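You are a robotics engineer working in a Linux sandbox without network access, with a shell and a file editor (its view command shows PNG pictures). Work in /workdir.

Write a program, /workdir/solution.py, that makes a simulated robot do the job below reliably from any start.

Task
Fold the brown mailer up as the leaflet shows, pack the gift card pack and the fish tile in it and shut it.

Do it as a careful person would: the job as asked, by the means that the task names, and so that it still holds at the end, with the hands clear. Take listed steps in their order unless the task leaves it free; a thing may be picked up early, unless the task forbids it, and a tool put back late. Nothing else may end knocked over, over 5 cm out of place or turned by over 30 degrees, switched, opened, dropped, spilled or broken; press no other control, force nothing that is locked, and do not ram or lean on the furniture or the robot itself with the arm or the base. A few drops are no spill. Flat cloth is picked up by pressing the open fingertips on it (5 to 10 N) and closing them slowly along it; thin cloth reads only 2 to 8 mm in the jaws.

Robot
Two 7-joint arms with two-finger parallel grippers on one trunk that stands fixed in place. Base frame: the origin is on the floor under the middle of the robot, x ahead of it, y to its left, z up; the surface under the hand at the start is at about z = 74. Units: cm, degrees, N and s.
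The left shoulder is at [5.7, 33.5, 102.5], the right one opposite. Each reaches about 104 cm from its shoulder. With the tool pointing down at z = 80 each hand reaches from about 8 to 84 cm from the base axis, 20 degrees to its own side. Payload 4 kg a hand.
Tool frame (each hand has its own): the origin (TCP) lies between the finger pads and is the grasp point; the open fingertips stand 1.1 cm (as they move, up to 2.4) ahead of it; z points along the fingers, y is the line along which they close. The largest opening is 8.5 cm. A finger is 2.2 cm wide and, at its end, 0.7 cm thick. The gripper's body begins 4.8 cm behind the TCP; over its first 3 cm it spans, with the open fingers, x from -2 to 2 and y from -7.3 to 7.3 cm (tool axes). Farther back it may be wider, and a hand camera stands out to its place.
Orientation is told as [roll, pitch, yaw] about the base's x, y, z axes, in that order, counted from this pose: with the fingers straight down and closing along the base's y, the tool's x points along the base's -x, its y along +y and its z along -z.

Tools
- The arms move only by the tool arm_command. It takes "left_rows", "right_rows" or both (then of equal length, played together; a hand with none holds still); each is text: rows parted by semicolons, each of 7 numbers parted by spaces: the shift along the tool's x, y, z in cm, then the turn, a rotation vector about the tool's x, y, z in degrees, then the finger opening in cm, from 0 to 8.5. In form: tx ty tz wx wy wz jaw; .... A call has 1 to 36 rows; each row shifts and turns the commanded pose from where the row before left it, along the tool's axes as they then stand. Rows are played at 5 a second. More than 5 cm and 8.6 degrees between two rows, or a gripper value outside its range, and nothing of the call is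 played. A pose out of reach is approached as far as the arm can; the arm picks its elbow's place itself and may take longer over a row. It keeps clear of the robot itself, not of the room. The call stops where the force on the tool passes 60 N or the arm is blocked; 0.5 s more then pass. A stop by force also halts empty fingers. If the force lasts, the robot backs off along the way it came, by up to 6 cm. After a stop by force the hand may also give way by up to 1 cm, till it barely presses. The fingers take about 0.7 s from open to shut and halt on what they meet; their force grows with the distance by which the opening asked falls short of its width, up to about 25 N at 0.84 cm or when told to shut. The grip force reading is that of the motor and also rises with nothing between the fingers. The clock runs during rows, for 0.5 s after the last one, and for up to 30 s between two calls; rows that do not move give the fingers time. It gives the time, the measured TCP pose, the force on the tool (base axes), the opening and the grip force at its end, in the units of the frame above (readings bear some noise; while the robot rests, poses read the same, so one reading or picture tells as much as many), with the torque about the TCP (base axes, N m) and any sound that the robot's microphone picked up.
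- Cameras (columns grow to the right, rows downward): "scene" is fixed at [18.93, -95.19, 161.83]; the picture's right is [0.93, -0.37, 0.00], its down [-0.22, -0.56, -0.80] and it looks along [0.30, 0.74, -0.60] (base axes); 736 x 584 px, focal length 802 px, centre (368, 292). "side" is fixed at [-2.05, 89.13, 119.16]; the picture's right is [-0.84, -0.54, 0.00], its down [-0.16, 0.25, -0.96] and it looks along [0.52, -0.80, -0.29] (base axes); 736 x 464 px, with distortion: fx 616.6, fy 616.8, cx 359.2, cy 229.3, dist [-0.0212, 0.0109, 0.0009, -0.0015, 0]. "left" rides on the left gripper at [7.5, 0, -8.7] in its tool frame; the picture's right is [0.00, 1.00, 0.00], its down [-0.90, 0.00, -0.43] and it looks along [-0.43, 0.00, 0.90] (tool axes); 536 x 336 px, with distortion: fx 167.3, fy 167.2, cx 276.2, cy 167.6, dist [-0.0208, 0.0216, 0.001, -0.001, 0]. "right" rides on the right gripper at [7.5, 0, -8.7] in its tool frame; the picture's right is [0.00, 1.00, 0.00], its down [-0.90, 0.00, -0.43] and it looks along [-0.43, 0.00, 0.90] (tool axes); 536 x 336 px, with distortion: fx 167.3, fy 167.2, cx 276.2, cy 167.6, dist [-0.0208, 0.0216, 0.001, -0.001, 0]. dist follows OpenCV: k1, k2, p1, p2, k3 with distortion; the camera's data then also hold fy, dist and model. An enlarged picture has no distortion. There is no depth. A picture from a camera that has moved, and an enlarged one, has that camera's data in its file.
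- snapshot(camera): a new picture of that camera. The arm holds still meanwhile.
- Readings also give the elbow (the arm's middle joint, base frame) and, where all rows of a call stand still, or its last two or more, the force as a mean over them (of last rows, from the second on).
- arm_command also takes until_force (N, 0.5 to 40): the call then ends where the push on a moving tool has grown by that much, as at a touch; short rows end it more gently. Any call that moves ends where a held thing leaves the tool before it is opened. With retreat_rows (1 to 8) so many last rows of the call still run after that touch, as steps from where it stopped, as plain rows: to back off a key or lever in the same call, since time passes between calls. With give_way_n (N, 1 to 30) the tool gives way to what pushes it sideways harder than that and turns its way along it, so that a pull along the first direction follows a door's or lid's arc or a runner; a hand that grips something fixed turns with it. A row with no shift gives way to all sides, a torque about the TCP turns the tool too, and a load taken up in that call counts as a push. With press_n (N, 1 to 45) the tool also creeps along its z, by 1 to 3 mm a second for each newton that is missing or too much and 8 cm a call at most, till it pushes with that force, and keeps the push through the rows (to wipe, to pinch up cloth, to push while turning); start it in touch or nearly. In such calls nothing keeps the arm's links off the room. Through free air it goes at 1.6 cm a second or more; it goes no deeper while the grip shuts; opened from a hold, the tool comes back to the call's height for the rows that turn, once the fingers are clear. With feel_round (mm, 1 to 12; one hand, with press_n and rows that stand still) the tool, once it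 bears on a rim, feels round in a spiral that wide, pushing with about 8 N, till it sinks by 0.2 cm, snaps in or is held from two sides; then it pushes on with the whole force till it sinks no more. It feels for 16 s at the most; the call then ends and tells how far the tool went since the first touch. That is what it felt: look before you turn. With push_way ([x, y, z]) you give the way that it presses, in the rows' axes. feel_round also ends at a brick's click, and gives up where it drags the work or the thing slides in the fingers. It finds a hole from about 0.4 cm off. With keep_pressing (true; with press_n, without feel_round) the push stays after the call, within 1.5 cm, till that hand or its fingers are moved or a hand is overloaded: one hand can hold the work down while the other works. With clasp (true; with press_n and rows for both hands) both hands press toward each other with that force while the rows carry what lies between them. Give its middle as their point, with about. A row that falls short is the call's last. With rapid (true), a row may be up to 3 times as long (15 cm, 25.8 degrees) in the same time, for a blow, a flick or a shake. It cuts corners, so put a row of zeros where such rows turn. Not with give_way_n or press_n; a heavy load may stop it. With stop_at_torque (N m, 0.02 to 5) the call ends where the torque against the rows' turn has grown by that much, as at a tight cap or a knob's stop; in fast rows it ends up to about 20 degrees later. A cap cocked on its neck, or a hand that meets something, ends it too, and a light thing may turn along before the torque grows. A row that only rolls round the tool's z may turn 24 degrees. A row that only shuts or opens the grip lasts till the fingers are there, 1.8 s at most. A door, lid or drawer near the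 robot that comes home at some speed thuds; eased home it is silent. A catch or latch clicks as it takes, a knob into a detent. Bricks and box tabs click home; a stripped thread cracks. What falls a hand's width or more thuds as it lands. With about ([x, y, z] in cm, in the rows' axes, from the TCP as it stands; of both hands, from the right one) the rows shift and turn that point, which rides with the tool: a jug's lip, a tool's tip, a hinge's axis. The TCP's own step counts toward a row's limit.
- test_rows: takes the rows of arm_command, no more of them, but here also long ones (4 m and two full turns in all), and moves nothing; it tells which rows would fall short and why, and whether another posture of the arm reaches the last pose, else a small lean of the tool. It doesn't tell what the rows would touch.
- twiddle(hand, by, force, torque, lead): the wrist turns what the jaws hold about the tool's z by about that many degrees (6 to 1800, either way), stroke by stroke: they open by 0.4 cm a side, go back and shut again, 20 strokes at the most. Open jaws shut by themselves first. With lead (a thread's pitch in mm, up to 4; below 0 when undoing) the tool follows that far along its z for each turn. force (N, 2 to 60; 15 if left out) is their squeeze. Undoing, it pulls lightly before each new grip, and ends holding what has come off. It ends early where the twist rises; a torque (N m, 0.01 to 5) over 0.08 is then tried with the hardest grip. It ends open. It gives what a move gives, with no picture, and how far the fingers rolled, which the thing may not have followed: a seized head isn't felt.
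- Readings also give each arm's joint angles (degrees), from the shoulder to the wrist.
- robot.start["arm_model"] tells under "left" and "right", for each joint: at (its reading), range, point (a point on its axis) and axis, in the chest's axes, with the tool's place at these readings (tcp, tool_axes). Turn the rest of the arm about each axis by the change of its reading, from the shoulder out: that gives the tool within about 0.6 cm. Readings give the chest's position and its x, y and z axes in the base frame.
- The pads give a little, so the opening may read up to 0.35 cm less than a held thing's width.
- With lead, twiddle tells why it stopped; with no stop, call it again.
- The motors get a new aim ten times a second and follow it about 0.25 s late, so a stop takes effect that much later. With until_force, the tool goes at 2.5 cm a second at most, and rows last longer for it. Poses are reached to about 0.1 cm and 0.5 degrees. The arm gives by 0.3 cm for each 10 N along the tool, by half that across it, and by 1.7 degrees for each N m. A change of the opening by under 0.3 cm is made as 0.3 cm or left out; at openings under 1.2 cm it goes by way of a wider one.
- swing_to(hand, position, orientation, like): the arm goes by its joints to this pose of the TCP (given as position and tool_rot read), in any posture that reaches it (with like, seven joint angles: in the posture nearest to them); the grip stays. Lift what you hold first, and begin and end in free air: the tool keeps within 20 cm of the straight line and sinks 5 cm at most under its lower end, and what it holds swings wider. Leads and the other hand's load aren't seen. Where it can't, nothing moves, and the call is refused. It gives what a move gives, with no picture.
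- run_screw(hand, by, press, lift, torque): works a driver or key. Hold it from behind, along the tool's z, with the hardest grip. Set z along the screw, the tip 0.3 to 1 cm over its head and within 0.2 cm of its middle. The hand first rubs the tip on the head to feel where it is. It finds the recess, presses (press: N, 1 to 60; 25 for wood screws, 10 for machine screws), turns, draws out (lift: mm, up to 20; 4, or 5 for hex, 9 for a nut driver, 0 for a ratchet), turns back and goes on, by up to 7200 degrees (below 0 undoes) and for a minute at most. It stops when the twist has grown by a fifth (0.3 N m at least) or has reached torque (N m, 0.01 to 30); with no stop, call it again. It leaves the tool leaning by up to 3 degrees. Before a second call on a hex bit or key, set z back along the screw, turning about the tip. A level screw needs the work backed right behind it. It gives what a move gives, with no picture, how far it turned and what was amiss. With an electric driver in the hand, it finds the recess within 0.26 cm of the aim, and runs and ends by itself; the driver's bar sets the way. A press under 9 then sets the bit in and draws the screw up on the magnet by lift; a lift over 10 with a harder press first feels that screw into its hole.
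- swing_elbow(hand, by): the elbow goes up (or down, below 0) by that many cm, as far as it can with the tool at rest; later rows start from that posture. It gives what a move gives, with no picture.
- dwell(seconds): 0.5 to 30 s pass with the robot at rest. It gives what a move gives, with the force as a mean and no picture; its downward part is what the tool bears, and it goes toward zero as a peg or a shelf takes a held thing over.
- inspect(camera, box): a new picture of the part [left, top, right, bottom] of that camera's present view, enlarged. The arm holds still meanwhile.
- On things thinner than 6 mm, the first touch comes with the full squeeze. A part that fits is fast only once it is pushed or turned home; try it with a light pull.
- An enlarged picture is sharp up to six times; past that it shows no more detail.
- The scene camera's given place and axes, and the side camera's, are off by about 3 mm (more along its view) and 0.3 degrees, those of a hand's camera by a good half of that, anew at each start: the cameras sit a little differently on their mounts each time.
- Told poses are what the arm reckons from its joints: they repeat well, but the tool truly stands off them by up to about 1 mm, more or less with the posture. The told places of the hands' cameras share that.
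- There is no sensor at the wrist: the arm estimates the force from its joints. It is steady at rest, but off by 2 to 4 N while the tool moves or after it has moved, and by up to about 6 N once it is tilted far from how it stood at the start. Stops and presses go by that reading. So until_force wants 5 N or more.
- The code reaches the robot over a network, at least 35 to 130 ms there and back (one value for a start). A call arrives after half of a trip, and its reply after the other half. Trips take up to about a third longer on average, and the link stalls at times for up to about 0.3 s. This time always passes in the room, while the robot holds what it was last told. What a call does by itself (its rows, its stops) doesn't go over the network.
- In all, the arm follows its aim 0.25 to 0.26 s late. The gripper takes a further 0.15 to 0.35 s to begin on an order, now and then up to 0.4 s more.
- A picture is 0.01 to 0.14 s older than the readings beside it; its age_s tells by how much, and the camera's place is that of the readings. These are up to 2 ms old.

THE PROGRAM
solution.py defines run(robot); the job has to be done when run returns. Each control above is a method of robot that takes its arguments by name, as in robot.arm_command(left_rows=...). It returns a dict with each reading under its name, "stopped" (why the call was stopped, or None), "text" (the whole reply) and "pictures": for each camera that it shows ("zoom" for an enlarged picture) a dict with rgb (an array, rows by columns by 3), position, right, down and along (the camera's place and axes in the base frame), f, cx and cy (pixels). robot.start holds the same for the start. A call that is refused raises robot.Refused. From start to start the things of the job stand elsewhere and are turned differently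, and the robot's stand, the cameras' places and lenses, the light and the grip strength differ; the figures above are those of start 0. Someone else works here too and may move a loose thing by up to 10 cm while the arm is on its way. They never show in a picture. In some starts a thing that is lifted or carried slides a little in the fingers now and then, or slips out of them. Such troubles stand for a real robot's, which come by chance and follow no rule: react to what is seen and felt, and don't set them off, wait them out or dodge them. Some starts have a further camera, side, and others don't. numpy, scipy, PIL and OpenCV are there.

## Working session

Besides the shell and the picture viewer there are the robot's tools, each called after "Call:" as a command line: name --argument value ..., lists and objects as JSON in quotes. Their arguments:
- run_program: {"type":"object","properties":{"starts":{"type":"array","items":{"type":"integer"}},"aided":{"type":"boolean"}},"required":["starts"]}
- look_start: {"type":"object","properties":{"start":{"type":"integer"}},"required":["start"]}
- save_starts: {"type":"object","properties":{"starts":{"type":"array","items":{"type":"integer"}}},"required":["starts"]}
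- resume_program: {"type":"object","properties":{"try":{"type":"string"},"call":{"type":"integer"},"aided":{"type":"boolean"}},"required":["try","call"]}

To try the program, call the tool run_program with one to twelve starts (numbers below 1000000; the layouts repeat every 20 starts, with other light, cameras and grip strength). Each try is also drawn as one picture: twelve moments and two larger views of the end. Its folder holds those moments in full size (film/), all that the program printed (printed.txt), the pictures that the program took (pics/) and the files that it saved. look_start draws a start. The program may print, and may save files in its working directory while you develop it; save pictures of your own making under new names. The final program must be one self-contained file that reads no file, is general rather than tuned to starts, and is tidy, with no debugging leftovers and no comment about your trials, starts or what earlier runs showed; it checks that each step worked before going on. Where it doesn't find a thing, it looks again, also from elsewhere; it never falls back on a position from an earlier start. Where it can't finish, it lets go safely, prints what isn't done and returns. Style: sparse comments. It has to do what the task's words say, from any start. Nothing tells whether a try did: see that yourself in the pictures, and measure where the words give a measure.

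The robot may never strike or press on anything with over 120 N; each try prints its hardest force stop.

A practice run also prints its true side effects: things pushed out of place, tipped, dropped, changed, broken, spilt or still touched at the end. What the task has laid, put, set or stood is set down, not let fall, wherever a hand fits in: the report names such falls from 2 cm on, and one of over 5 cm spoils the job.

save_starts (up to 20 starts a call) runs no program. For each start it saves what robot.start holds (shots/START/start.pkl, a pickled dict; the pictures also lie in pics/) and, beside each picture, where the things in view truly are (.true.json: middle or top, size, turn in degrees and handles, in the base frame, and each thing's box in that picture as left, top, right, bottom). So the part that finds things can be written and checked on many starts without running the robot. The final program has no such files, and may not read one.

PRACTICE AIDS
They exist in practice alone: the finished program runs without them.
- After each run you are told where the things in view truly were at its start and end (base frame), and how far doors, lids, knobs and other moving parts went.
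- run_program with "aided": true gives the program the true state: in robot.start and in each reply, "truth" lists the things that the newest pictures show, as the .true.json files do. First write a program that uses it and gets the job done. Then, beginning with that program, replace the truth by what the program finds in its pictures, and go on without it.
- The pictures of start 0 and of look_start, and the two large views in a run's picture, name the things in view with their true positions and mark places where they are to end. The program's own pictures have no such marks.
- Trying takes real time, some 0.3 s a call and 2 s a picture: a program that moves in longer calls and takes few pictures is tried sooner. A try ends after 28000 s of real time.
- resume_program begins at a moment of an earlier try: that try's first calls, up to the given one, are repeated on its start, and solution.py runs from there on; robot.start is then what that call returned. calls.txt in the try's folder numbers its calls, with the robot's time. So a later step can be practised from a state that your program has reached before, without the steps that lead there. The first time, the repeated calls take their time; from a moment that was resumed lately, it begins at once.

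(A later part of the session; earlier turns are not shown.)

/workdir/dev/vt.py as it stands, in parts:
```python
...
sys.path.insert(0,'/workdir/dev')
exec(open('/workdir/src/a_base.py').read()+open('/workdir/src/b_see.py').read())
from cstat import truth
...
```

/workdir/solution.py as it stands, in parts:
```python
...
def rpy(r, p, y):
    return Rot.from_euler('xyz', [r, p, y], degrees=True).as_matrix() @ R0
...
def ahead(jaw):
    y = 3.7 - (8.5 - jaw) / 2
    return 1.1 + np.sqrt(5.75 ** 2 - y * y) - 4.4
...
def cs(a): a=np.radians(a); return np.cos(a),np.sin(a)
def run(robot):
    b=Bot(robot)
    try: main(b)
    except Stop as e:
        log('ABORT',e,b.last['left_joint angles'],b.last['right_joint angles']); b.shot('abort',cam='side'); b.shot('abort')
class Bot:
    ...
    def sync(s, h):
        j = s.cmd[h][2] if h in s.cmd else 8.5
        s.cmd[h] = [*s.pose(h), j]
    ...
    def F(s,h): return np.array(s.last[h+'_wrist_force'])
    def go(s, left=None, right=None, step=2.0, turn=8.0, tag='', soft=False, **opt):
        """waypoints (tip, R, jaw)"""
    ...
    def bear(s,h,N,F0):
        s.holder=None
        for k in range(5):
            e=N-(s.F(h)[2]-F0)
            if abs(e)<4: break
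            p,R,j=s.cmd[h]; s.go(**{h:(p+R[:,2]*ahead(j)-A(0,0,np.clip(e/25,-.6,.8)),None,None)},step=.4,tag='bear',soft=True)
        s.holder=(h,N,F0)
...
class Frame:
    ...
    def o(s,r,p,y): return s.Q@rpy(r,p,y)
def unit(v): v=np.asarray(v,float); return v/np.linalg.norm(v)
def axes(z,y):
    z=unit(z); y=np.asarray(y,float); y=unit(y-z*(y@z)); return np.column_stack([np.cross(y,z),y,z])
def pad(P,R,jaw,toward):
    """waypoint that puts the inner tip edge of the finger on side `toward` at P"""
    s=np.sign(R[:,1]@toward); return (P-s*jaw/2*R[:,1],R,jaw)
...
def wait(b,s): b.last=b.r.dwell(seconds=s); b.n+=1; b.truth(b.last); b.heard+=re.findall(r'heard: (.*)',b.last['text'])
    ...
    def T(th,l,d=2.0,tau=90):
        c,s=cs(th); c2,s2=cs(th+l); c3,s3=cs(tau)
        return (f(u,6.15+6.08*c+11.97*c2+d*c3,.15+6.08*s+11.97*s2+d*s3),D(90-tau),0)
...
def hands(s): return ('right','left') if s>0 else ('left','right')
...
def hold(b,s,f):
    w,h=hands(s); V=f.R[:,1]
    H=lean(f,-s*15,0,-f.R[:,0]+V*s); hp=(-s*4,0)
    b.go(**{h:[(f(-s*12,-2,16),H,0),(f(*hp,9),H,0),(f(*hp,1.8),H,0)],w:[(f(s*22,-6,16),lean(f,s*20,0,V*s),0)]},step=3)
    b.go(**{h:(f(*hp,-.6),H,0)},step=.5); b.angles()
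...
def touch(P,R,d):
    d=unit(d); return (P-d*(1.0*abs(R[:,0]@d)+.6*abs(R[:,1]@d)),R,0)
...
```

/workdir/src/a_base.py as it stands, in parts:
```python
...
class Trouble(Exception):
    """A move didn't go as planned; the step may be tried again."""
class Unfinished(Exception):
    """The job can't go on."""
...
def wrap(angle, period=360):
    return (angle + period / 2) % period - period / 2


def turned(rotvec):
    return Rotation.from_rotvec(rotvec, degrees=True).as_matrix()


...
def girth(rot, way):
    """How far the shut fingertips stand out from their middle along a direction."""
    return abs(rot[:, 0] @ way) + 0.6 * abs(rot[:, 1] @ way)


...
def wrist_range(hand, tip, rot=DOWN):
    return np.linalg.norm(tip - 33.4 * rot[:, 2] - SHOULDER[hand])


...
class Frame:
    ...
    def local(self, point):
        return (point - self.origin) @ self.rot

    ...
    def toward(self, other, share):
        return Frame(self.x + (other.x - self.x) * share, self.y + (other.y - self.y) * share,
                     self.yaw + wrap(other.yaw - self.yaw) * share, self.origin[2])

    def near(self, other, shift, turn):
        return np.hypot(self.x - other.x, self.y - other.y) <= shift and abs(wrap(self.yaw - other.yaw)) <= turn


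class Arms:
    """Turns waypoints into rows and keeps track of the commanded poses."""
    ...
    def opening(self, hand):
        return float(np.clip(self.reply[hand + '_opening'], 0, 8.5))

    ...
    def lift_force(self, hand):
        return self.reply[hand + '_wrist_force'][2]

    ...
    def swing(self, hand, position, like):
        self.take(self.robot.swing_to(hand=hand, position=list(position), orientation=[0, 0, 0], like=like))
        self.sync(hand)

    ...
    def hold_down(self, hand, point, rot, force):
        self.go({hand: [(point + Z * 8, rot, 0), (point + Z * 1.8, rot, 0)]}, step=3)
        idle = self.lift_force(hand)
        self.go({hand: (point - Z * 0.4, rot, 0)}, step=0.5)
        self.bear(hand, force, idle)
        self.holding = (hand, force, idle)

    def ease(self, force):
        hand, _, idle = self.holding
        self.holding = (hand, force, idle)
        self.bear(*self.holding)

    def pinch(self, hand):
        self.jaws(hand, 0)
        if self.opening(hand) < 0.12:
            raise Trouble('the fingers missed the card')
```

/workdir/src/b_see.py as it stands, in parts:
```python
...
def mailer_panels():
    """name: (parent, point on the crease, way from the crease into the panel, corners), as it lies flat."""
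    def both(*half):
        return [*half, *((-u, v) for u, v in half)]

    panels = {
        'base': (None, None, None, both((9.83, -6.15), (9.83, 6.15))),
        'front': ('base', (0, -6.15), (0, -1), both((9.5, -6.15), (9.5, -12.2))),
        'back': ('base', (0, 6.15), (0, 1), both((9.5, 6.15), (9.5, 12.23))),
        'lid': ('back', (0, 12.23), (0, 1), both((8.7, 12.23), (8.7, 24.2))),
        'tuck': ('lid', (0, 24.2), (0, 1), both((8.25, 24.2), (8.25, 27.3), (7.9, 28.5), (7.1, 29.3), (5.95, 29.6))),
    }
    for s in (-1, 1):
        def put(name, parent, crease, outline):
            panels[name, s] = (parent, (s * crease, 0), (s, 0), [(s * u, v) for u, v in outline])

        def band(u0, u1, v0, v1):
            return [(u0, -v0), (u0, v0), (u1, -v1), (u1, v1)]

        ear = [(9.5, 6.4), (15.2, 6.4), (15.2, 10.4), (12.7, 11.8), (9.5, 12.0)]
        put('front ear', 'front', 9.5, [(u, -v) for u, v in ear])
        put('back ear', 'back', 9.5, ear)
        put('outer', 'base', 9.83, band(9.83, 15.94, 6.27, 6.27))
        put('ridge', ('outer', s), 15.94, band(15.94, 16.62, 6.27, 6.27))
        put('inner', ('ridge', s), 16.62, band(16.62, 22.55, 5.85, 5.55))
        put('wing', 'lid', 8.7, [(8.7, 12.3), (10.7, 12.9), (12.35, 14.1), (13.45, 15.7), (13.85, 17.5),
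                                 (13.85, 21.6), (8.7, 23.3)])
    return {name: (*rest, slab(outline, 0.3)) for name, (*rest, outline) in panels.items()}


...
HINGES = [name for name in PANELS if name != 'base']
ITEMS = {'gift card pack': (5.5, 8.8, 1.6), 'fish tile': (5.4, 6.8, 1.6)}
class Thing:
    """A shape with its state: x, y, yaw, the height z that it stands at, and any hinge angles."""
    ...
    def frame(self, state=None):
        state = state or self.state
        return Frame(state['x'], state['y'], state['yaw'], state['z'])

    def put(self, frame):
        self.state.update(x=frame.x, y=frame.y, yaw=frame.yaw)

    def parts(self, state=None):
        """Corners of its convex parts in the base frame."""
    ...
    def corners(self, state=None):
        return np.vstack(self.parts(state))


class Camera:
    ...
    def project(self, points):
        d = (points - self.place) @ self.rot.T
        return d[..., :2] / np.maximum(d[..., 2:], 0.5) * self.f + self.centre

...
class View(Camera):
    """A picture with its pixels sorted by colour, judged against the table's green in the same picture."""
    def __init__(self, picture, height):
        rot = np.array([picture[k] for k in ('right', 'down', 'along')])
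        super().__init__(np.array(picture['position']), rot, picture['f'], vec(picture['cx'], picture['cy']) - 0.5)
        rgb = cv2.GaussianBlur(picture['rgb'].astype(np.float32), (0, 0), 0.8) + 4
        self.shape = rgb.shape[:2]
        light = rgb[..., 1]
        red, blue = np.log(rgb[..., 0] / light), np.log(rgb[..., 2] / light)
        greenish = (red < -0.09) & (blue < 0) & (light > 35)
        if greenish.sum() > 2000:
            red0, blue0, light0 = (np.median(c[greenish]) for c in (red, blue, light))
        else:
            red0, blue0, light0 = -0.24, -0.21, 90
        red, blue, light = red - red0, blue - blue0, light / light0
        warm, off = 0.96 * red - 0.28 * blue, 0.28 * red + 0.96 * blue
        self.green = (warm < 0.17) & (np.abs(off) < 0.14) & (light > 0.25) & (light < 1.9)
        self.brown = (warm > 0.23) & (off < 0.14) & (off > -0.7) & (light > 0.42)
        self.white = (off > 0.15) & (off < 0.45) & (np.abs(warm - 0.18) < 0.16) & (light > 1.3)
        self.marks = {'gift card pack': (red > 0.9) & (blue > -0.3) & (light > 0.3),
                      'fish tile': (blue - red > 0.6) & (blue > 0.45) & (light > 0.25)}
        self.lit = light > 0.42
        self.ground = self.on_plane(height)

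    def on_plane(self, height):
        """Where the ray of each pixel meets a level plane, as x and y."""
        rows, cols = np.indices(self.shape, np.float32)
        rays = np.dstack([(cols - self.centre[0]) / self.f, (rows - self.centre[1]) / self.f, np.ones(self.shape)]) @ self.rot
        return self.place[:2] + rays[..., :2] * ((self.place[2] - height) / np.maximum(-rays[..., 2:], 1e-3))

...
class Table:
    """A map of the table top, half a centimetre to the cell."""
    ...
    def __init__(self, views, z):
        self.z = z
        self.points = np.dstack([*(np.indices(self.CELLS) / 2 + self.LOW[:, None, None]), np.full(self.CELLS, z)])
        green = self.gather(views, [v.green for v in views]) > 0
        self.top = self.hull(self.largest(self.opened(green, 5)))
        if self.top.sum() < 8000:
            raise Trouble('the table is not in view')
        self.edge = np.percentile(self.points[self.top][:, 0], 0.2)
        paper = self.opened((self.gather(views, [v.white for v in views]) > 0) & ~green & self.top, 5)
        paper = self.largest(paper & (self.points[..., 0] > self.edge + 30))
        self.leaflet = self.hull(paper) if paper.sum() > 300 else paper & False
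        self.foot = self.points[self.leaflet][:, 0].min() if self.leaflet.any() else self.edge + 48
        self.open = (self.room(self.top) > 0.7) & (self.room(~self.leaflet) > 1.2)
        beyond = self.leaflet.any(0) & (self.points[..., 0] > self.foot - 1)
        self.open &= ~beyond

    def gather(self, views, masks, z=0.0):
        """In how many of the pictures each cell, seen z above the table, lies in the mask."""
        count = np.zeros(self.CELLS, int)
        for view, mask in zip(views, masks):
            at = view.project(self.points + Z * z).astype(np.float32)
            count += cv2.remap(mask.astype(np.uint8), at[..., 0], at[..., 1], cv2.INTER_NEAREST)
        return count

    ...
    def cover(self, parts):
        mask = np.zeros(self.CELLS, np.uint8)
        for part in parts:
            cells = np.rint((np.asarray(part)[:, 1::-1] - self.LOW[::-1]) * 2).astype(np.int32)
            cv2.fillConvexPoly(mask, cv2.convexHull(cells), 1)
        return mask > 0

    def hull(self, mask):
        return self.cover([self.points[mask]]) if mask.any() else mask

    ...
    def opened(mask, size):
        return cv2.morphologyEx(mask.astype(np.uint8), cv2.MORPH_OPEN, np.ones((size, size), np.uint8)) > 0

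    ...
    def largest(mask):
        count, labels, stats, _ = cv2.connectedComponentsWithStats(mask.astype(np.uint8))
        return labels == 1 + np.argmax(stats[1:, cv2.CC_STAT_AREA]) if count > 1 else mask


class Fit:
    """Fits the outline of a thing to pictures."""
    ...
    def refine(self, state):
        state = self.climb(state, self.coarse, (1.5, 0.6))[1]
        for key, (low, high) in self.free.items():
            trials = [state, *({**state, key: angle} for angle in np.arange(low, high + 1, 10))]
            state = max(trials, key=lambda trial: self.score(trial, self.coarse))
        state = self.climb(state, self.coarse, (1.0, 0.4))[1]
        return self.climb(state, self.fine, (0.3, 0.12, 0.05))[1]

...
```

View /tmp/a.png

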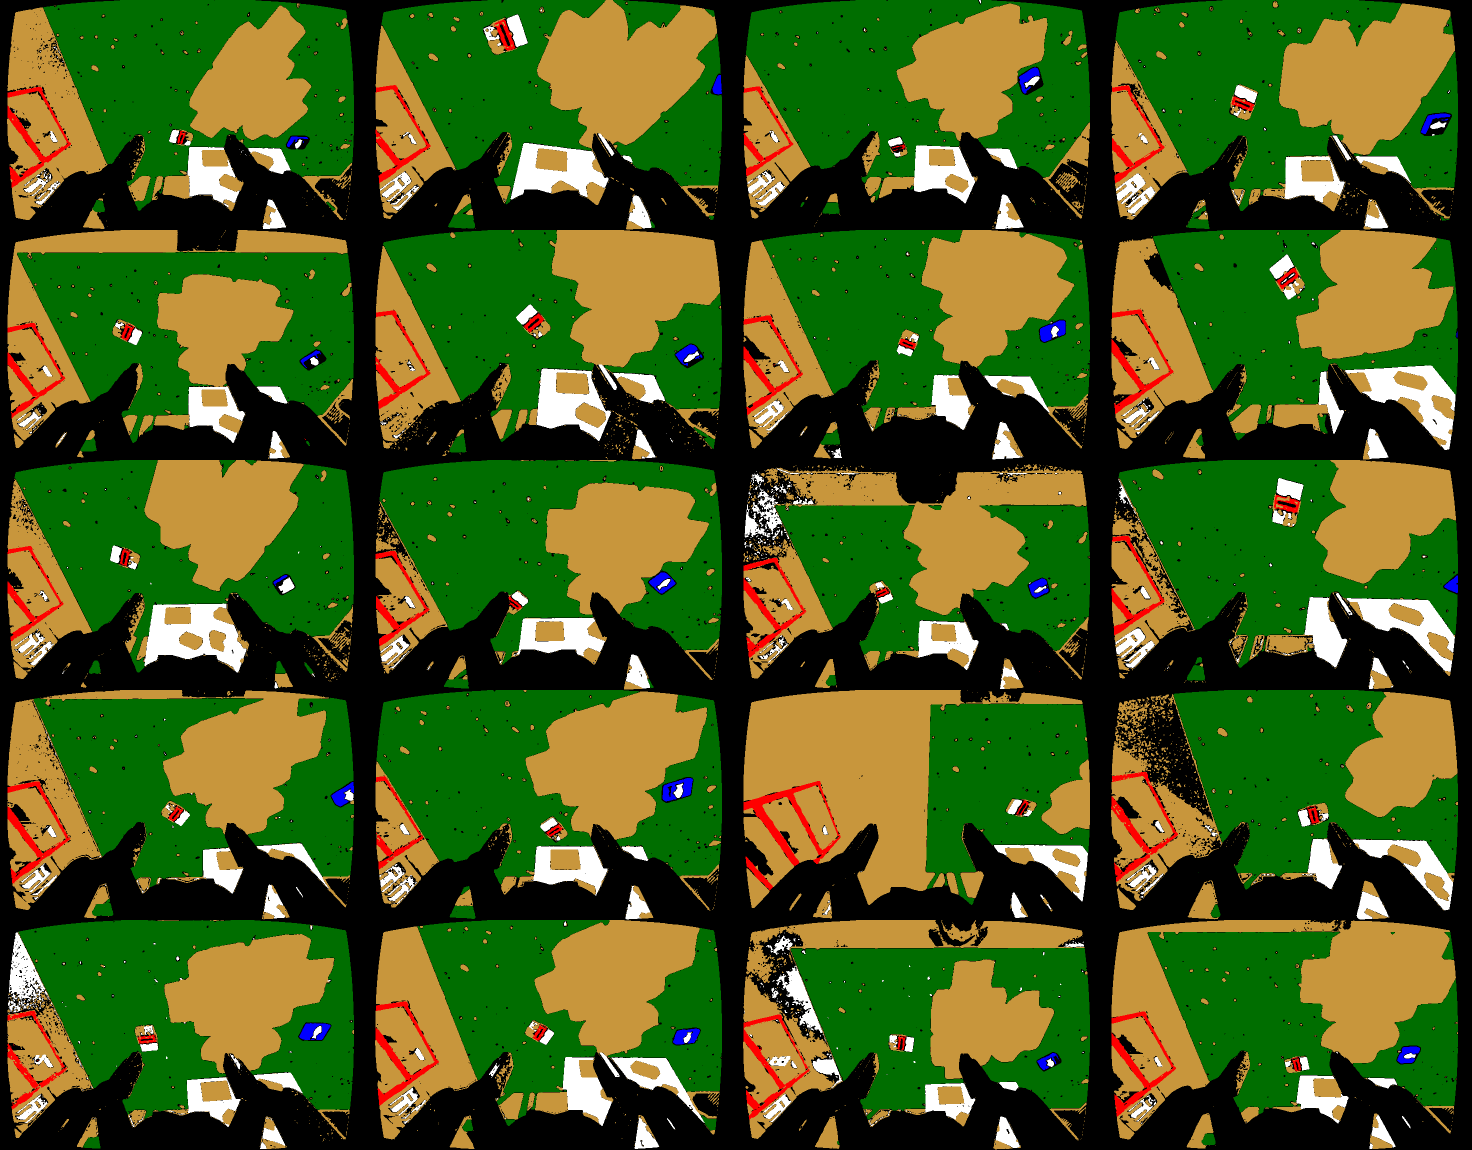

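```bash
cd /workdir/src; python3 - <<'EOF'
s=open('b_see.py').read()
s=s.replace("""        self.top = self.hull(self.largest(self.opened(green, 5)))
""","""        self.top = self.hull(self.opened(green, 15))
""")
s=s.replace("(blue - red > 0.6) & (blue > 0.45) & (light > 0.25)","(blue - red > 0.35) & (blue > 0.4) & (light > 0.25)")
open('b_see.py','w').write(s)
EOF
cat > c_job.py <<'EOF'
POSTURE = {'left': [5, 15, 35, 75, -10, 85, -145], 'right': [-5, 15, -35, 75, 10, 85, 145]}
SURVEYS = [(42, 22, 38), (52, 34, 36), (36, 16, 42)]
WALL, FOLD, LID = (0, 120), (0, 130), (-70, 100)


class Job:
    def __init__(self, robot):
        self.robot = robot
        self.arms = Arms(robot)
        self.go = self.arms.go
        self.z = 74.0
        self.table = None
        self.box = Thing('mailer', x=45.0, y=0.0, yaw=-90.0, z=self.z)
        self.box.state.update(dict.fromkeys(HINGES, 0.0))
        self.items = {name: Thing(name, x=45.0, y=0.0, yaw=0.0, z=self.z) for name in ITEMS}
        self.slots = {}
        self.mounts = {}
        for hand in HANDS:
            picture, (place, rot) = robot.start['pictures'][hand], self.arms.pose(hand)
            self.mounts[hand] = ((np.array(picture['position']) - place) @ rot,
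                                 np.array([picture[k] for k in ('right', 'down', 'along')]) @ rot,
                                 picture['f'], vec(picture['cx'], picture['cy']), vec(*picture['rgb'].shape[1::-1]))

    # Seeing

    def view(self, hand, points=None):
        """A picture by a hand's camera, enlarged around the points."""
        offset, turn, f, centre, size = self.mounts[hand]
        low, high = vec(0, 0), size
        if points is not None:
            place, rot = self.arms.pose(hand)
            at = Camera(place + rot @ offset, turn @ rot.T, f, centre).project(points)
            at = np.clip(at, 0, size)
            half = size / 2 * np.clip(((np.ptp(at, axis=0) + 50) / size).max(), 0.25, 1)
            middle = np.clip((at.min(0) + at.max(0)) / 2, half, size - half)
            low, high = middle - half, middle + half
        reply = self.robot.inspect(camera=hand, box=[int(round(n)) for n in (*low, *high)])
        return View(reply['pictures']['zoom'], self.z)

    def survey(self, which=0):
        x, y, height = SURVEYS[which]
        self.go({hand: (vec(x, -SIDE[hand] * y, self.z + height), DOWN, 0) for hand in HANDS}, step=4)
        return [self.view(hand) for hand in HANDS]

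    def fit(self, thing, views, free=None, search=False):
        """Brings the thing's state up to date, if the pictures bear one out."""
        fit = Fit(thing, views, self.table, free)
        for start in (lambda: thing.state, fit.search)[:1 + search]:
            state = start()
            if state:
                state = fit.refine(state)
                if fit.misfit(state) < 0.12:
                    thing.state = state
                    return True
        return False

    def find(self, thing, free=None):
        for which in range(len(SURVEYS)):
            if self.fit(thing, self.survey(which), free, search=True):
                return
        raise Unfinished('the %s is not to be seen' % thing.name)

    def stand_by(self):
        f = self.box.frame()
        x, y = np.clip(f.x + 4, 40, 56), np.clip(f.y, -20, 20)
        self.go({hand: (vec(x, y - SIDE[hand] * 20, self.z + 28), DOWN, 0) for hand in HANDS}, step=4)

    def look(self, free=None):
        """Measures the mailer's place and the hinges in `free` from both sides."""
        for _ in range(2):
            before = self.box.frame()
            self.stand_by()
            if not self.fit(self.box, [self.view(hand, self.box.corners()) for hand in HANDS], free):
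                self.find(self.box, free)
            if self.box.frame().near(before, 3, 10):
                return

    def confirm(self, cameras=HANDS):
        """A last look from close by: is the mailer still where the move was planned for?"""
        fit = Fit(self.box, [self.view(hand, self.box.corners()) for hand in cameras], self.table)
        state = fit.climb(self.box.state, fit.coarse, (2, 0.8, 0.3))[1]
        if not self.box.frame(state).near(self.box.frame(), 1.0, 4) and fit.misfit(self.box.state) > 0.15:
            raise Trouble('the mailer has been moved')

    def start(self):
        arms = self.arms
        self.go({hand: (vec(*arms.tip(hand)[:2], self.z + 34), DOWN, 0) for hand in HANDS}, step=4)
        x, y, height = SURVEYS[0]
        self.go({hand: (vec(x, -SIDE[hand] * y, self.z + height), DOWN, 0) for hand in HANDS}, step=4)
        for hand in HANDS:
            # The wrist has to be wound the way that leaves room for the turns to come.
            if arms.reply[hand + '_joint angles'][6] * SIDE[hand] < 0:
                arms.swing(hand, arms.pose(hand)[0], POSTURE[hand])
        views = []
        for which in range(2):
            views += self.survey(which)
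        self.table = Table(views, self.z)
        for thing in (self.box, *self.items.values()):
            if not self.fit(thing, views, search=True):
                self.find(thing)
        self.feel_table()
        self.table = Table(views, self.z)

    def feel_table(self):
        table = self.table
        things = [thing.corners() for thing in (self.box, *self.items.values())]
        room = table.room(table.open & ~table.cover(things))
        reach = np.linalg.norm(table.points - vec(48, -22, self.z), axis=2)
        spot = table.points.reshape(-1, 3)[np.argmax(np.minimum(room, 7) - 0.1 * reach)]
        hand = 'right' if spot[1] < 10 else 'left'
        self.go({hand: [(spot + Z * 20, DOWN, 0), (spot + Z * 2, DOWN, 0)]}, step=4)
        if not self.go({hand: (spot - Z * 2, DOWN, 0)}, step=0.15, may_stop=True, until_force=6):
            raise Unfinished('the table is not at the height expected')
        self.z = self.arms.tip(hand)[2]
        self.go({hand: (spot + Z * 28, DOWN, 0)}, step=4)
        for thing in (self.box, *self.items.values()):
            thing.state['z'] = self.z

    # Where the mailer lies for each part of the work

    def laid_out(self):
        return Frame((self.table.edge + 14 + self.table.foot - 30.5) / 2, 2, -90, self.z)

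    def drawn_in(self):
        return Frame(np.clip(39, self.table.edge + 8, self.table.edge + 12), -6, -100, self.z)

    def middle(self):
        return Frame(max(46, self.table.edge + 14), 0, -90, self.z)

    def flat_at(self, frame):
        return self.box.corners({**self.box.state, **dict.fromkeys(HINGES, 0), 'x': frame.x, 'y': frame.y, 'yaw': frame.yaw})

    def route(self):
        """Frames that take the flat blank to where it is laid out, clear of the leaflet."""
        first, last = self.box.frame(), self.laid_out()
        count = int(max(abs(wrap(last.yaw - first.yaw)) / 5, np.linalg.norm(last.origin - first.origin))) + 2
        far = [self.flat_at(f)[:, 0].max() for f in (first, last)]
        frames = []
        for share in np.linspace(0, 1, count):
            f = first.toward(last, share)
            frames.append(Frame(f.x + np.interp(share, (0, 1), far) - self.flat_at(f)[:, 0].max(), f.y, f.yaw, self.z))
        return frames

    # The two things to be packed

    def in_the_way(self):
        drawn, middle = self.drawn_in(), self.middle()
        zones = [self.flat_at(f) for f in (*self.route(), drawn)]
        zones.append([drawn(u, v, 0) for u in (0, 25) for v in (4, 20)])
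        zones.append([middle(u, v, 0) for u in (-26, 26) for v in (-10, 10)])
        return self.table.cover(zones)

    def is_clear(self, item):
        return self.table.at(self.table.room(~self.in_the_way()), item.corners()).min() > 1

    def take_up(self, item):
        """Grips a thing across its width. Returns the hand."""
        arms = self.arms
        hand = 'left' if item['y'] > self.box['y'] else 'right'
        for _ in range(4):
            f = item.frame()
            yaw = wrap(f.yaw + 90 + SIDE[hand] * 25, 180) - SIDE[hand] * 25
            rot = rpy(0, -15, yaw)
            self.go({hand: [(vec(*arms.tip(hand)[:2], self.z + 24), None, None), (f(0, 0, 16), rot, 7.4),
                            (f(0, 0, 6), rot, 7.4)]}, step=4)
            if not self.fit(item, [self.view(hand, item.corners())]):
                self.go({hand: (f(0, 0, 24), rot, 7.4)}, step=4)
                self.find(item)
            if item.frame().near(f, 1.0, 12):
                break
        else:
            raise Trouble('the %s does not lie still' % item.name)
        f = item.frame()
        rot = rpy(0, -15, yaw + wrap(f.yaw + 90 - yaw, 180))
        self.go({hand: [(f(0, 0, 3), rot, 7.4), (f(0, 0, 0.7), rot, 7.4)]}, step=1.2)
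        arms.jaws(hand, ITEMS[item.name][0] + 0.3)
        arms.jaws(hand, ITEMS[item.name][0] - 0.9)
        self.go({hand: (f(0, 0, 1.8), rot, None)}, step=0.6)
        self.still_held(hand, item)
        return hand

    def still_held(self, hand, item):
        if abs(self.arms.opening(hand) - ITEMS[item.name][0]) > 0.5:
            raise Trouble('the %s is not in the fingers' % item.name)

    def park(self, item):
        table = self.table
        others = [other.corners() for other in self.items.values() if other is not item]
        side = 'left' if item['y'] > self.box['y'] else 'right'
        reach = np.linalg.norm(table.points + Z * 33 - SHOULDER[side], axis=2)
        room = np.minimum.reduce([table.room(~self.in_the_way()) - 5.5, table.room(table.top) - 5,
                                  table.room(~table.leaflet) - 9, table.room(~table.cover(others)) - 7, reach - 38, 66 - reach])
        way = np.linalg.norm(table.points - item.frame().origin, axis=2)
        spot = table.points.reshape(-1, 3)[np.argmax(np.minimum(room, 1) * 20 - way)]
        hand = self.take_up(item)
        rot = rpy(0, -15, 0)
        self.go({hand: (spot + Z * 1.8, rot, None)}, step=2.5)
        self.still_held(hand, item)
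        self.go({hand: (spot + Z * 0.7, rot, None)}, step=0.4)
        self.arms.jaws(hand, 7.4)
        item.put(Frame(*spot[:2], -90, self.z))
        self.go({hand: (spot + Z * 12, rot, 7.4)}, step=3)

    def look_at(self, item):
        hand = 'left' if item['y'] > self.box['y'] else 'right'
        found = self.fit(item, [self.view(hand, item.corners())])
        self.go({hand: (vec(*self.arms.tip(hand)[:2], self.z + 26), None, None)}, step=4)
        if not found:
            self.find(item)

    def pack(self, item):
        hand = self.take_up(item)
        f, s = self.box.frame(), SIDE[hand]
        slot = -s if s in self.slots.values() else s
        rot = turned(f.V * -slot * 10) @ rpy(0, -15, f.yaw + 90)
        self.go({hand: (f(s * 18, -1, 1.8), rpy(0, -15, f.yaw + 90), None)}, step=2.5)
        self.still_held(hand, item)
        self.go({hand: [(f(s * 17, -1, 8.5), rot, None), (f(slot * 2, -0.4, 8.8), rot, None),
                        (f(slot * 3.7, 0, 2.6), rot, None)]}, step=2.5)
        self.still_held(hand, item)
        self.go({hand: (f(slot * 3.7, 0, 1.57), rot, None)}, step=0.4)
        self.arms.jaws(hand, 6.2)
        self.go({hand: [(f(slot * 2.5, -0.5, 5), rot, 6.2), (f(slot * 2, -3, 14), rot, 6.2), (f(s * 20, -4, 20), DOWN, 0)]})

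    def look_inside(self, item):
        """Notes the side of the mailer on which the thing lies in it, or else finds it on the table."""
        self.look()
        f = self.box.frame()
        seen = []
        for hand in HANDS:
            s = SIDE[hand]
            self.go({hand: (f(s * 9, 2, 27), DOWN, 0)}, step=4)
            view = self.view(hand, self.box.corners())
            self.stand_by()
            seen = (view.on_plane(self.z + 1.9)[view.marks[item.name]] - f.origin[:2]) @ f.rot[:2, :2]
            seen = seen[(np.abs(seen) < (9.3, 6.3)).all(1)]
            if len(seen) > 150:
                self.slots[item.name] = 1 if np.median(seen[:, 0]) > 0 else -1
                return
        self.find(item)

    # Folding

    def shove(self):
        """Slides the flat blank between two fingertips set in opposite notches of its outline."""
        frames, table = self.route(), self.table
        room = table.room(table.top)

        def tip(f, su, sv, gap):
            U, V = f.U * su, f.V * sv
            return f(su * 15.2, sv * 6.27, 0) + U * (girth(DOWN, U) + gap) + V * (girth(DOWN, V) + gap)

        def merit(notches):
            count, apart = 0, 99
            for f in frames:
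                tips = {hand: tip(f, *notches[hand], 0.7) for hand in HANDS}
                if tips['left'][1] - tips['right'][1] < -8 or not all(
                        27 < wrist_range(hand, p) < 70 and p[0] < table.foot - 4 for hand, p in tips.items()):
                    break
                count, apart = count + 1, min(apart, tips['left'][1] - tips['right'][1])
            on_table = count > 1 and all(table.at(room, tip(f, *notches[hand], 0.2)) > 0
                                         for f in frames[:count] for hand in HANDS)
            return on_table, count, apart

        notches = max(({'left': (su, sv), 'right': (-su, -sv)} for su in (-1, 1) for sv in (-1, 1)), key=merit)
        on_table, count, _ = merit(notches)
        if count < 2:
            raise Unfinished('the blank is out of reach')
        first, last, level = frames[0], frames[count - 1], Z * (-0.03 if on_table else 0.08)
        self.go({hand: [(tip(first, *notches[hand], 1) + Z * z, DOWN, 0) for z in (22, 6)] for hand in HANDS}, step=4)
        self.confirm()
        self.go({hand: [(tip(first, *notches[hand], 1) + z, DOWN, 0) for z in (Z, level)] for hand in HANDS}, step=1)
        self.go({hand: [(tip(f, *notches[hand], 0.15) + level, DOWN, 0) for f in frames[:count]] for hand in HANDS}, step=0.8)
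        self.box.put(last)
        self.go({hand: [(tip(last, *notches[hand], 0.8) + z, DOWN, 0) for z in (level, Z * 3, Z * 20)] for hand in HANDS}, step=3)

    def turn_up(self, hand, crease, out, length, closing, jaw=4.5, depth=2.0):
        """Lifts a flat panel by rubbing one fingertip up its free edge, then scoops it upright and pinches it."""
        def at(r, z, lean=7, opening=jaw):
            c, s = cs(lean)
            return pad(crease + out * r + Z * z, axes(-(Z * c + out * s), closing), opening, out)

        self.go({hand: [at(length + 0.9, 6), at(length + 0.9, 1.5)]})
        self.go({hand: at(length + 0.9, -0.15)}, step=0.5)
        self.go({hand: at(length - 1.1, -0.1)}, step=0.25)
        arc = [(length - 1.1 - 0.003 * angle, *cs(angle)) for angle in range(3, 58, 3)]
        self.go({hand: [at(r * c + 0.15 * s, 0.15 + r * s - 0.15 * c) for r, c, s in arc]})
        self.arms.wait(2)
        self.go({hand: [at(length * 0.75 + 0.5, length * 0.6), at(length + 0.6, 2.5, 10), at(length + 0.6, 0.7, 14)]}, step=1)
        self.go({hand: [at(2.5, 1, 14), at(1, 1.6, 10), at(0.2, depth + 0.1, 0), at(0.3, depth + 0.1, 0, 0.7)]}, step=0.6)
        self.go({hand: (crease + Z * (depth + 0.15), None, None)})
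        self.arms.pinch(hand)

    def fold_front(self):
        f = self.box.frame()
        lean = f.lean(-45, 15, -f.U)

        def grip(f, angle, r=2.0, jaw=0):
            c, s = cs(angle)
            return f(2.5, -6.15 - r * c, 0.15 + r * s), f.lean(0, angle - 90, f.V), jaw

        self.go({'left': [(f(-10, 2, 18), lean, 0), (f(0, 2, 8), lean, 0)],
                 'right': [(f(14, -10, 18), f.lean(0, 0, f.V), 4.5), (f(2.5, -11, 8), f.lean(0, 0, f.V), 4.5)]}, step=3)
        self.confirm()
        self.arms.hold_down('left', f(0, 2, 0), lean, 34)
        self.turn_up('right', f(2.5, -6.15, 0), -f.V, 6.05, f.V)
        self.go({'left': [(f(-3, 2, 4), lean, 0), (f(-24, 4, 20), DOWN, 0)]}, step=3)
        goal = self.drawn_in()
        self.go({'right': [grip(f.toward(goal, share), 90) for share in np.linspace(0, 1, 6)]}, step=1.5)
        self.box.put(goal)
        self.go({'right': [grip(goal, angle) for angle in np.linspace(90, 146, 13)]})
        self.arms.wait(5)
        self.go({'right': [grip(goal, angle) for angle in np.linspace(146, 90, 8)]})
        self.box.state['front'] = 88
        self.go({'right': [grip(goal, 90, 2, 3), grip(goal, 90, 12, 3), (goal(16, -2, 22), DOWN, 0)]})

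    def fold_back(self):
        """Raises lid and back wall together by the tuck flap, then creases the back wall from behind."""
        arms, f = self.arms, self.box.frame()
        U, V = f.U, f.V
        on_lid, on_base = f.lean(-25, -32, -U * 0.8 + V * 0.6), f.lean(-10, -27, -U)

        def behind(lean, side=10):
            return f.lean(side, lean, V)

        def flap(angle, r=2.0, jaw=0):
            (c, s), tilt = cs(angle), max(90, angle + 5)
            return f(0, 6.15 + 18.05 * c + r * cs(tilt)[0], 0.15 + 18.05 * s + r * cs(tilt)[1]), behind(90 - tilt, 0), jaw

        def wall(angle):
            c, s = cs(angle)
            return f(0, 6.15 + 4.6 * c, 0.15 + 4.6 * s), behind(48), 0

        self.go({'right': [(f(12, 16, 18), behind(0, 0), 4.5), (f(0, 27, 8), behind(5, 0), 4.5)],
                 'left': [(f(-6, 8, 18), on_lid, 0), (f(0, 14, 8), on_lid, 0)]}, step=3)
        self.confirm()
        arms.hold_down('left', f(0, 14, 0), on_lid, 34)
        self.turn_up('right', f(0, 24.2, 0), V, 5.4, V)
        self.go({'left': [(f(0, 14, 5), on_lid, 0), (f(0, 6, 12), on_base, 0), (f(0, -0.3, 12), on_base, 0)]})
        arms.hold_down('left', f(0, -0.3, 0), on_base, 34)
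        self.go({'right': [flap(angle) for angle in range(5, 106, 5)]})
        arms.wait(3)
        self.go({'right': [flap(angle) for angle in range(100, 62, -5)]})
        self.go({'right': [flap(65, 2, 3), flap(65, 7.5, 3)]})
        self.go({'right': [(f(0, v, z), behind(lean, side), 0) for v, z, lean, side in (
            (22, 25, 0, 10), (24, 20, 10, 20), (23, 9, 20, 25), (19, 7, 30, 25), (15, 6, 38, 20), (11, 4.5, 46, 12), (9, 4, 48, 10))]})
        aim = 140
        self.go({'right': [wall(angle) for angle in np.linspace(70, aim, 13)]})
        for _ in range(5):
            _, v, z = f.local(arms.tip('right'))
            lack = 145 - np.degrees(np.arctan2(z - 0.15, v - 6.15)) - 3.3
            if lack < 1.5:
                break
            aim += min(8, lack * 1.3)
            self.go({'right': wall(aim)}, step=0.3)
        arms.wait(5)
        self.go({'right': [wall(angle) for angle in np.linspace(aim, 75, 9)]})
        self.box.state.update(back=87, lid=-40, tuck=20)
        self.go({'right': [(f(0, 11, 3), behind(55), 0), (f(24, 11, 3.5), behind(55), 0)]})
        self.go({'left': [(f(0, -0.3, 14), on_base, 0), (f(-22, -2, 22), DOWN, 0)],
                 'right': [(f(26, 8, 12), behind(20), 0), (f(26, 2, 22), DOWN, 0)]}, step=3)

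    def by_front_wall(self, hand, goal):
        """Pinches the front wall, takes the mailer to the goal and keeps hold. Returns the way off it."""
        f, s = self.box.frame(), SIDE[hand]

        def grip(f, r, jaw, angle=90):
            c, n = cs(angle)
            return f(s * (4.2 + r * 0.36), -6.15 - r * c, 0.15 + r * n), f.lean(s * 20, 0, f.V * s), jaw

        self.go({hand: [grip(f, 16, 3, 87), grip(f, 9, 3, 87)]}, step=3)
        self.confirm()
        self.go({hand: [grip(f, 2.4, 3, 87), grip(f, 2.4, 0.7)]})
        self.arms.pinch(hand)
        self.go({hand: [grip(f.toward(goal, share), 2.4, 0) for share in np.linspace(0, 1, 6)]}, step=1.5)
        self.box.put(goal)
        return [grip(goal, 2.4, 3), grip(goal, 14, 3), (goal(s * 22, -6, 20), None, 0)]

    def bring_to(self, goal):
        self.go({'left': (vec(goal.x, max(goal.y, self.box['y']) + 30, self.z + 28), DOWN, 0)}, step=4)
        self.go({'right': self.by_front_wall('right', goal)})

    def fold_ears(self, s):
        hand, other = hands(s)
        f = self.box.frame()
        rot = f.lean(s * 35, 0, f.V * s)
        self.go({hand: (f(s * 22, -4, 16), rot, 0)}, step=3)
        way_off = self.by_front_wall(other, f)
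        for e, ear in ((-1, 'front ear'), (1, 'back ear')):
            def at(angle, r=4.2):
                c, n = cs(angle)
                return f(s * (9.5 + r * c + 0.8 * n), e * (6.26 - r * n + 0.8 * c), 3.2), rot, 0

            self.go({hand: [(f(s * 20, e * 10.7, 4.2), rot, 0), at(-35, 6.5), *map(at, np.linspace(-35, 143, 20))]})
            self.arms.wait(5)
            self.go({hand: [*map(at, np.linspace(143, 60, 5)), (f(s * 20, e * 2, 4.2), rot, 0)]})
            self.box.state[ear, s] = 86
        self.go({hand: (f(s * 22, -4, 18), rot, 0), other: way_off})

    def fold_side(self, s):
        arms, f = self.arms, self.box.frame()
        hand, other = hands(s)
        holder = f.lean(-s * 15, 0, f.V * s - f.U)

        def lean(outward, forward=0):
            return f.lean(s * outward, -forward, -f.U)

        def jaws(u_in, z_in, u_out, z_out, v=0):
            tilt = np.degrees(np.arctan2(z_in - z_out, u_out - u_in))
            return f(s * (u_in + u_out) / 2, v, (z_in + z_out) / 2), lean(tilt), np.hypot(u_out - u_in, z_in - z_out)

        self.go({other: [(f(-s * 12, -2, 18), holder, 0), (f(-s * 4, 0, 10), holder, 0)],
                 hand: [(f(s * 22, -2, 16), lean(7), 4), (f(s * 21.5, 0, 8), lean(7), 4)]}, step=3)
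        self.confirm()
        arms.hold_down(other, f(-s * 4, 0, 0), holder, 36)
        self.turn_up(hand, f(s * 16.62, 0, 0), s * f.U, 5.83, -f.U, jaw=4, depth=2.4)

        # The upright inner wall draws the outer wall up after it.
        arms.ease(26)
        self.go({hand: [(f(s * (9.83 + 6.79 * c), 0, 1.65 + 6.79 * n), lean(0), 0) for c, n in map(cs, np.linspace(10, 91, 16))]})
        arms.wait(3)
        self.go({hand: [(None, None, 3), (f(s * 11, 0, 15.5), None, 3), (f(s * 25, 0, 17), lean(20), 3)]})

        # One finger holds the outer wall up while the other rolls the inner wall over it and down.
        self.go({hand: [jaws(24, 12, 28, 7.5, 2.5), jaws(18.5, 8.5, 22.5, 4, 2.5)]})
        self.go({hand: [jaws(15.5, 8.5, 19.5, 4, 2.5), jaws(12.5, 9, 16.5, 4.5, 2.5), jaws(9.5, 9.3, 13.5, 4.8, 2.5)]}, step=1)
        self.go({hand: [jaws(7.8, 9, 11.5, 4.3, 2.5), jaws(6.6, 8.4, 10.2, 3.6, 2.5)]}, step=0.7)
        self.go({hand: [jaws(9.2 - 3.9 * cs(a)[0], 6.3 - 3.9 * cs(a)[1], 10, np.interp(a, (-30, 0, 45, 90), (3.6, 3.3, 2.5, 2.4)), 2.5)
                        for a in np.linspace(-25, 78, 22)]})
        self.go({hand: [(f(s * 9.3, 2.5, 2.6), lean(0), 1.5)] * 3})

        # Tilted, the palm comes down on the ridge and presses the tabs into their slots.
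        self.go({hand: (f(s * 9.4, 2.8, 2.8), lean(0, 35), 1.5)}, step=1, turn=5)
        arms.jaws(hand, 0.9)
        arms.heard, idle = '', arms.lift_force(hand)
        for z in (1.0, 0.3, 0, -0.3, -0.6, -0.9, -1.2):
            self.go({hand: [(f(s * 9.4, 2.8, z), None, None)] * 2}, step=0.3, may_stop=True)
            if 'click' in arms.heard or arms.lift_force(hand) - idle > 48:
                break
        arms.bear(hand, 36, idle)
        arms.wait(4)
        self.go({hand: (arms.tip(hand) + Z, None, None)}, may_stop=True)
        arms.jaws(hand, 2.5)
        self.box.state.update({('outer', s): 89.6, ('ridge', s): 81, ('inner', s): 98, ('front ear', s): 89.5, ('back ear', s): 89.5})
        self.go({hand: [(f(s * 9.4, -2, 10), None, None), (f(s * 18, -2, 18), lean(0), 0)]})
        self.go({other: [(f(-s * 4, 0, 2), None, 0), (f(-s * 5, 0, 10), None, 0), (f(-s * 20, -2, 18), None, 0)]})

    @staticmethod
    def lid_axes(f, lean):
        """For a lid that leans back by this angle: a point on it, the way up along it and its inward normal."""
        c, s = cs(lean)
        along, inward = f.V * s + Z * c, Z * s - f.V * c
        return (lambda u, l, d=0: f(u, 6.15, 6.23) + along * l + inward * d), along, inward

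    def lid_lean(self):
        return 90 - self.box['back'] - self.box['lid']

    def fold_wing(self, s):
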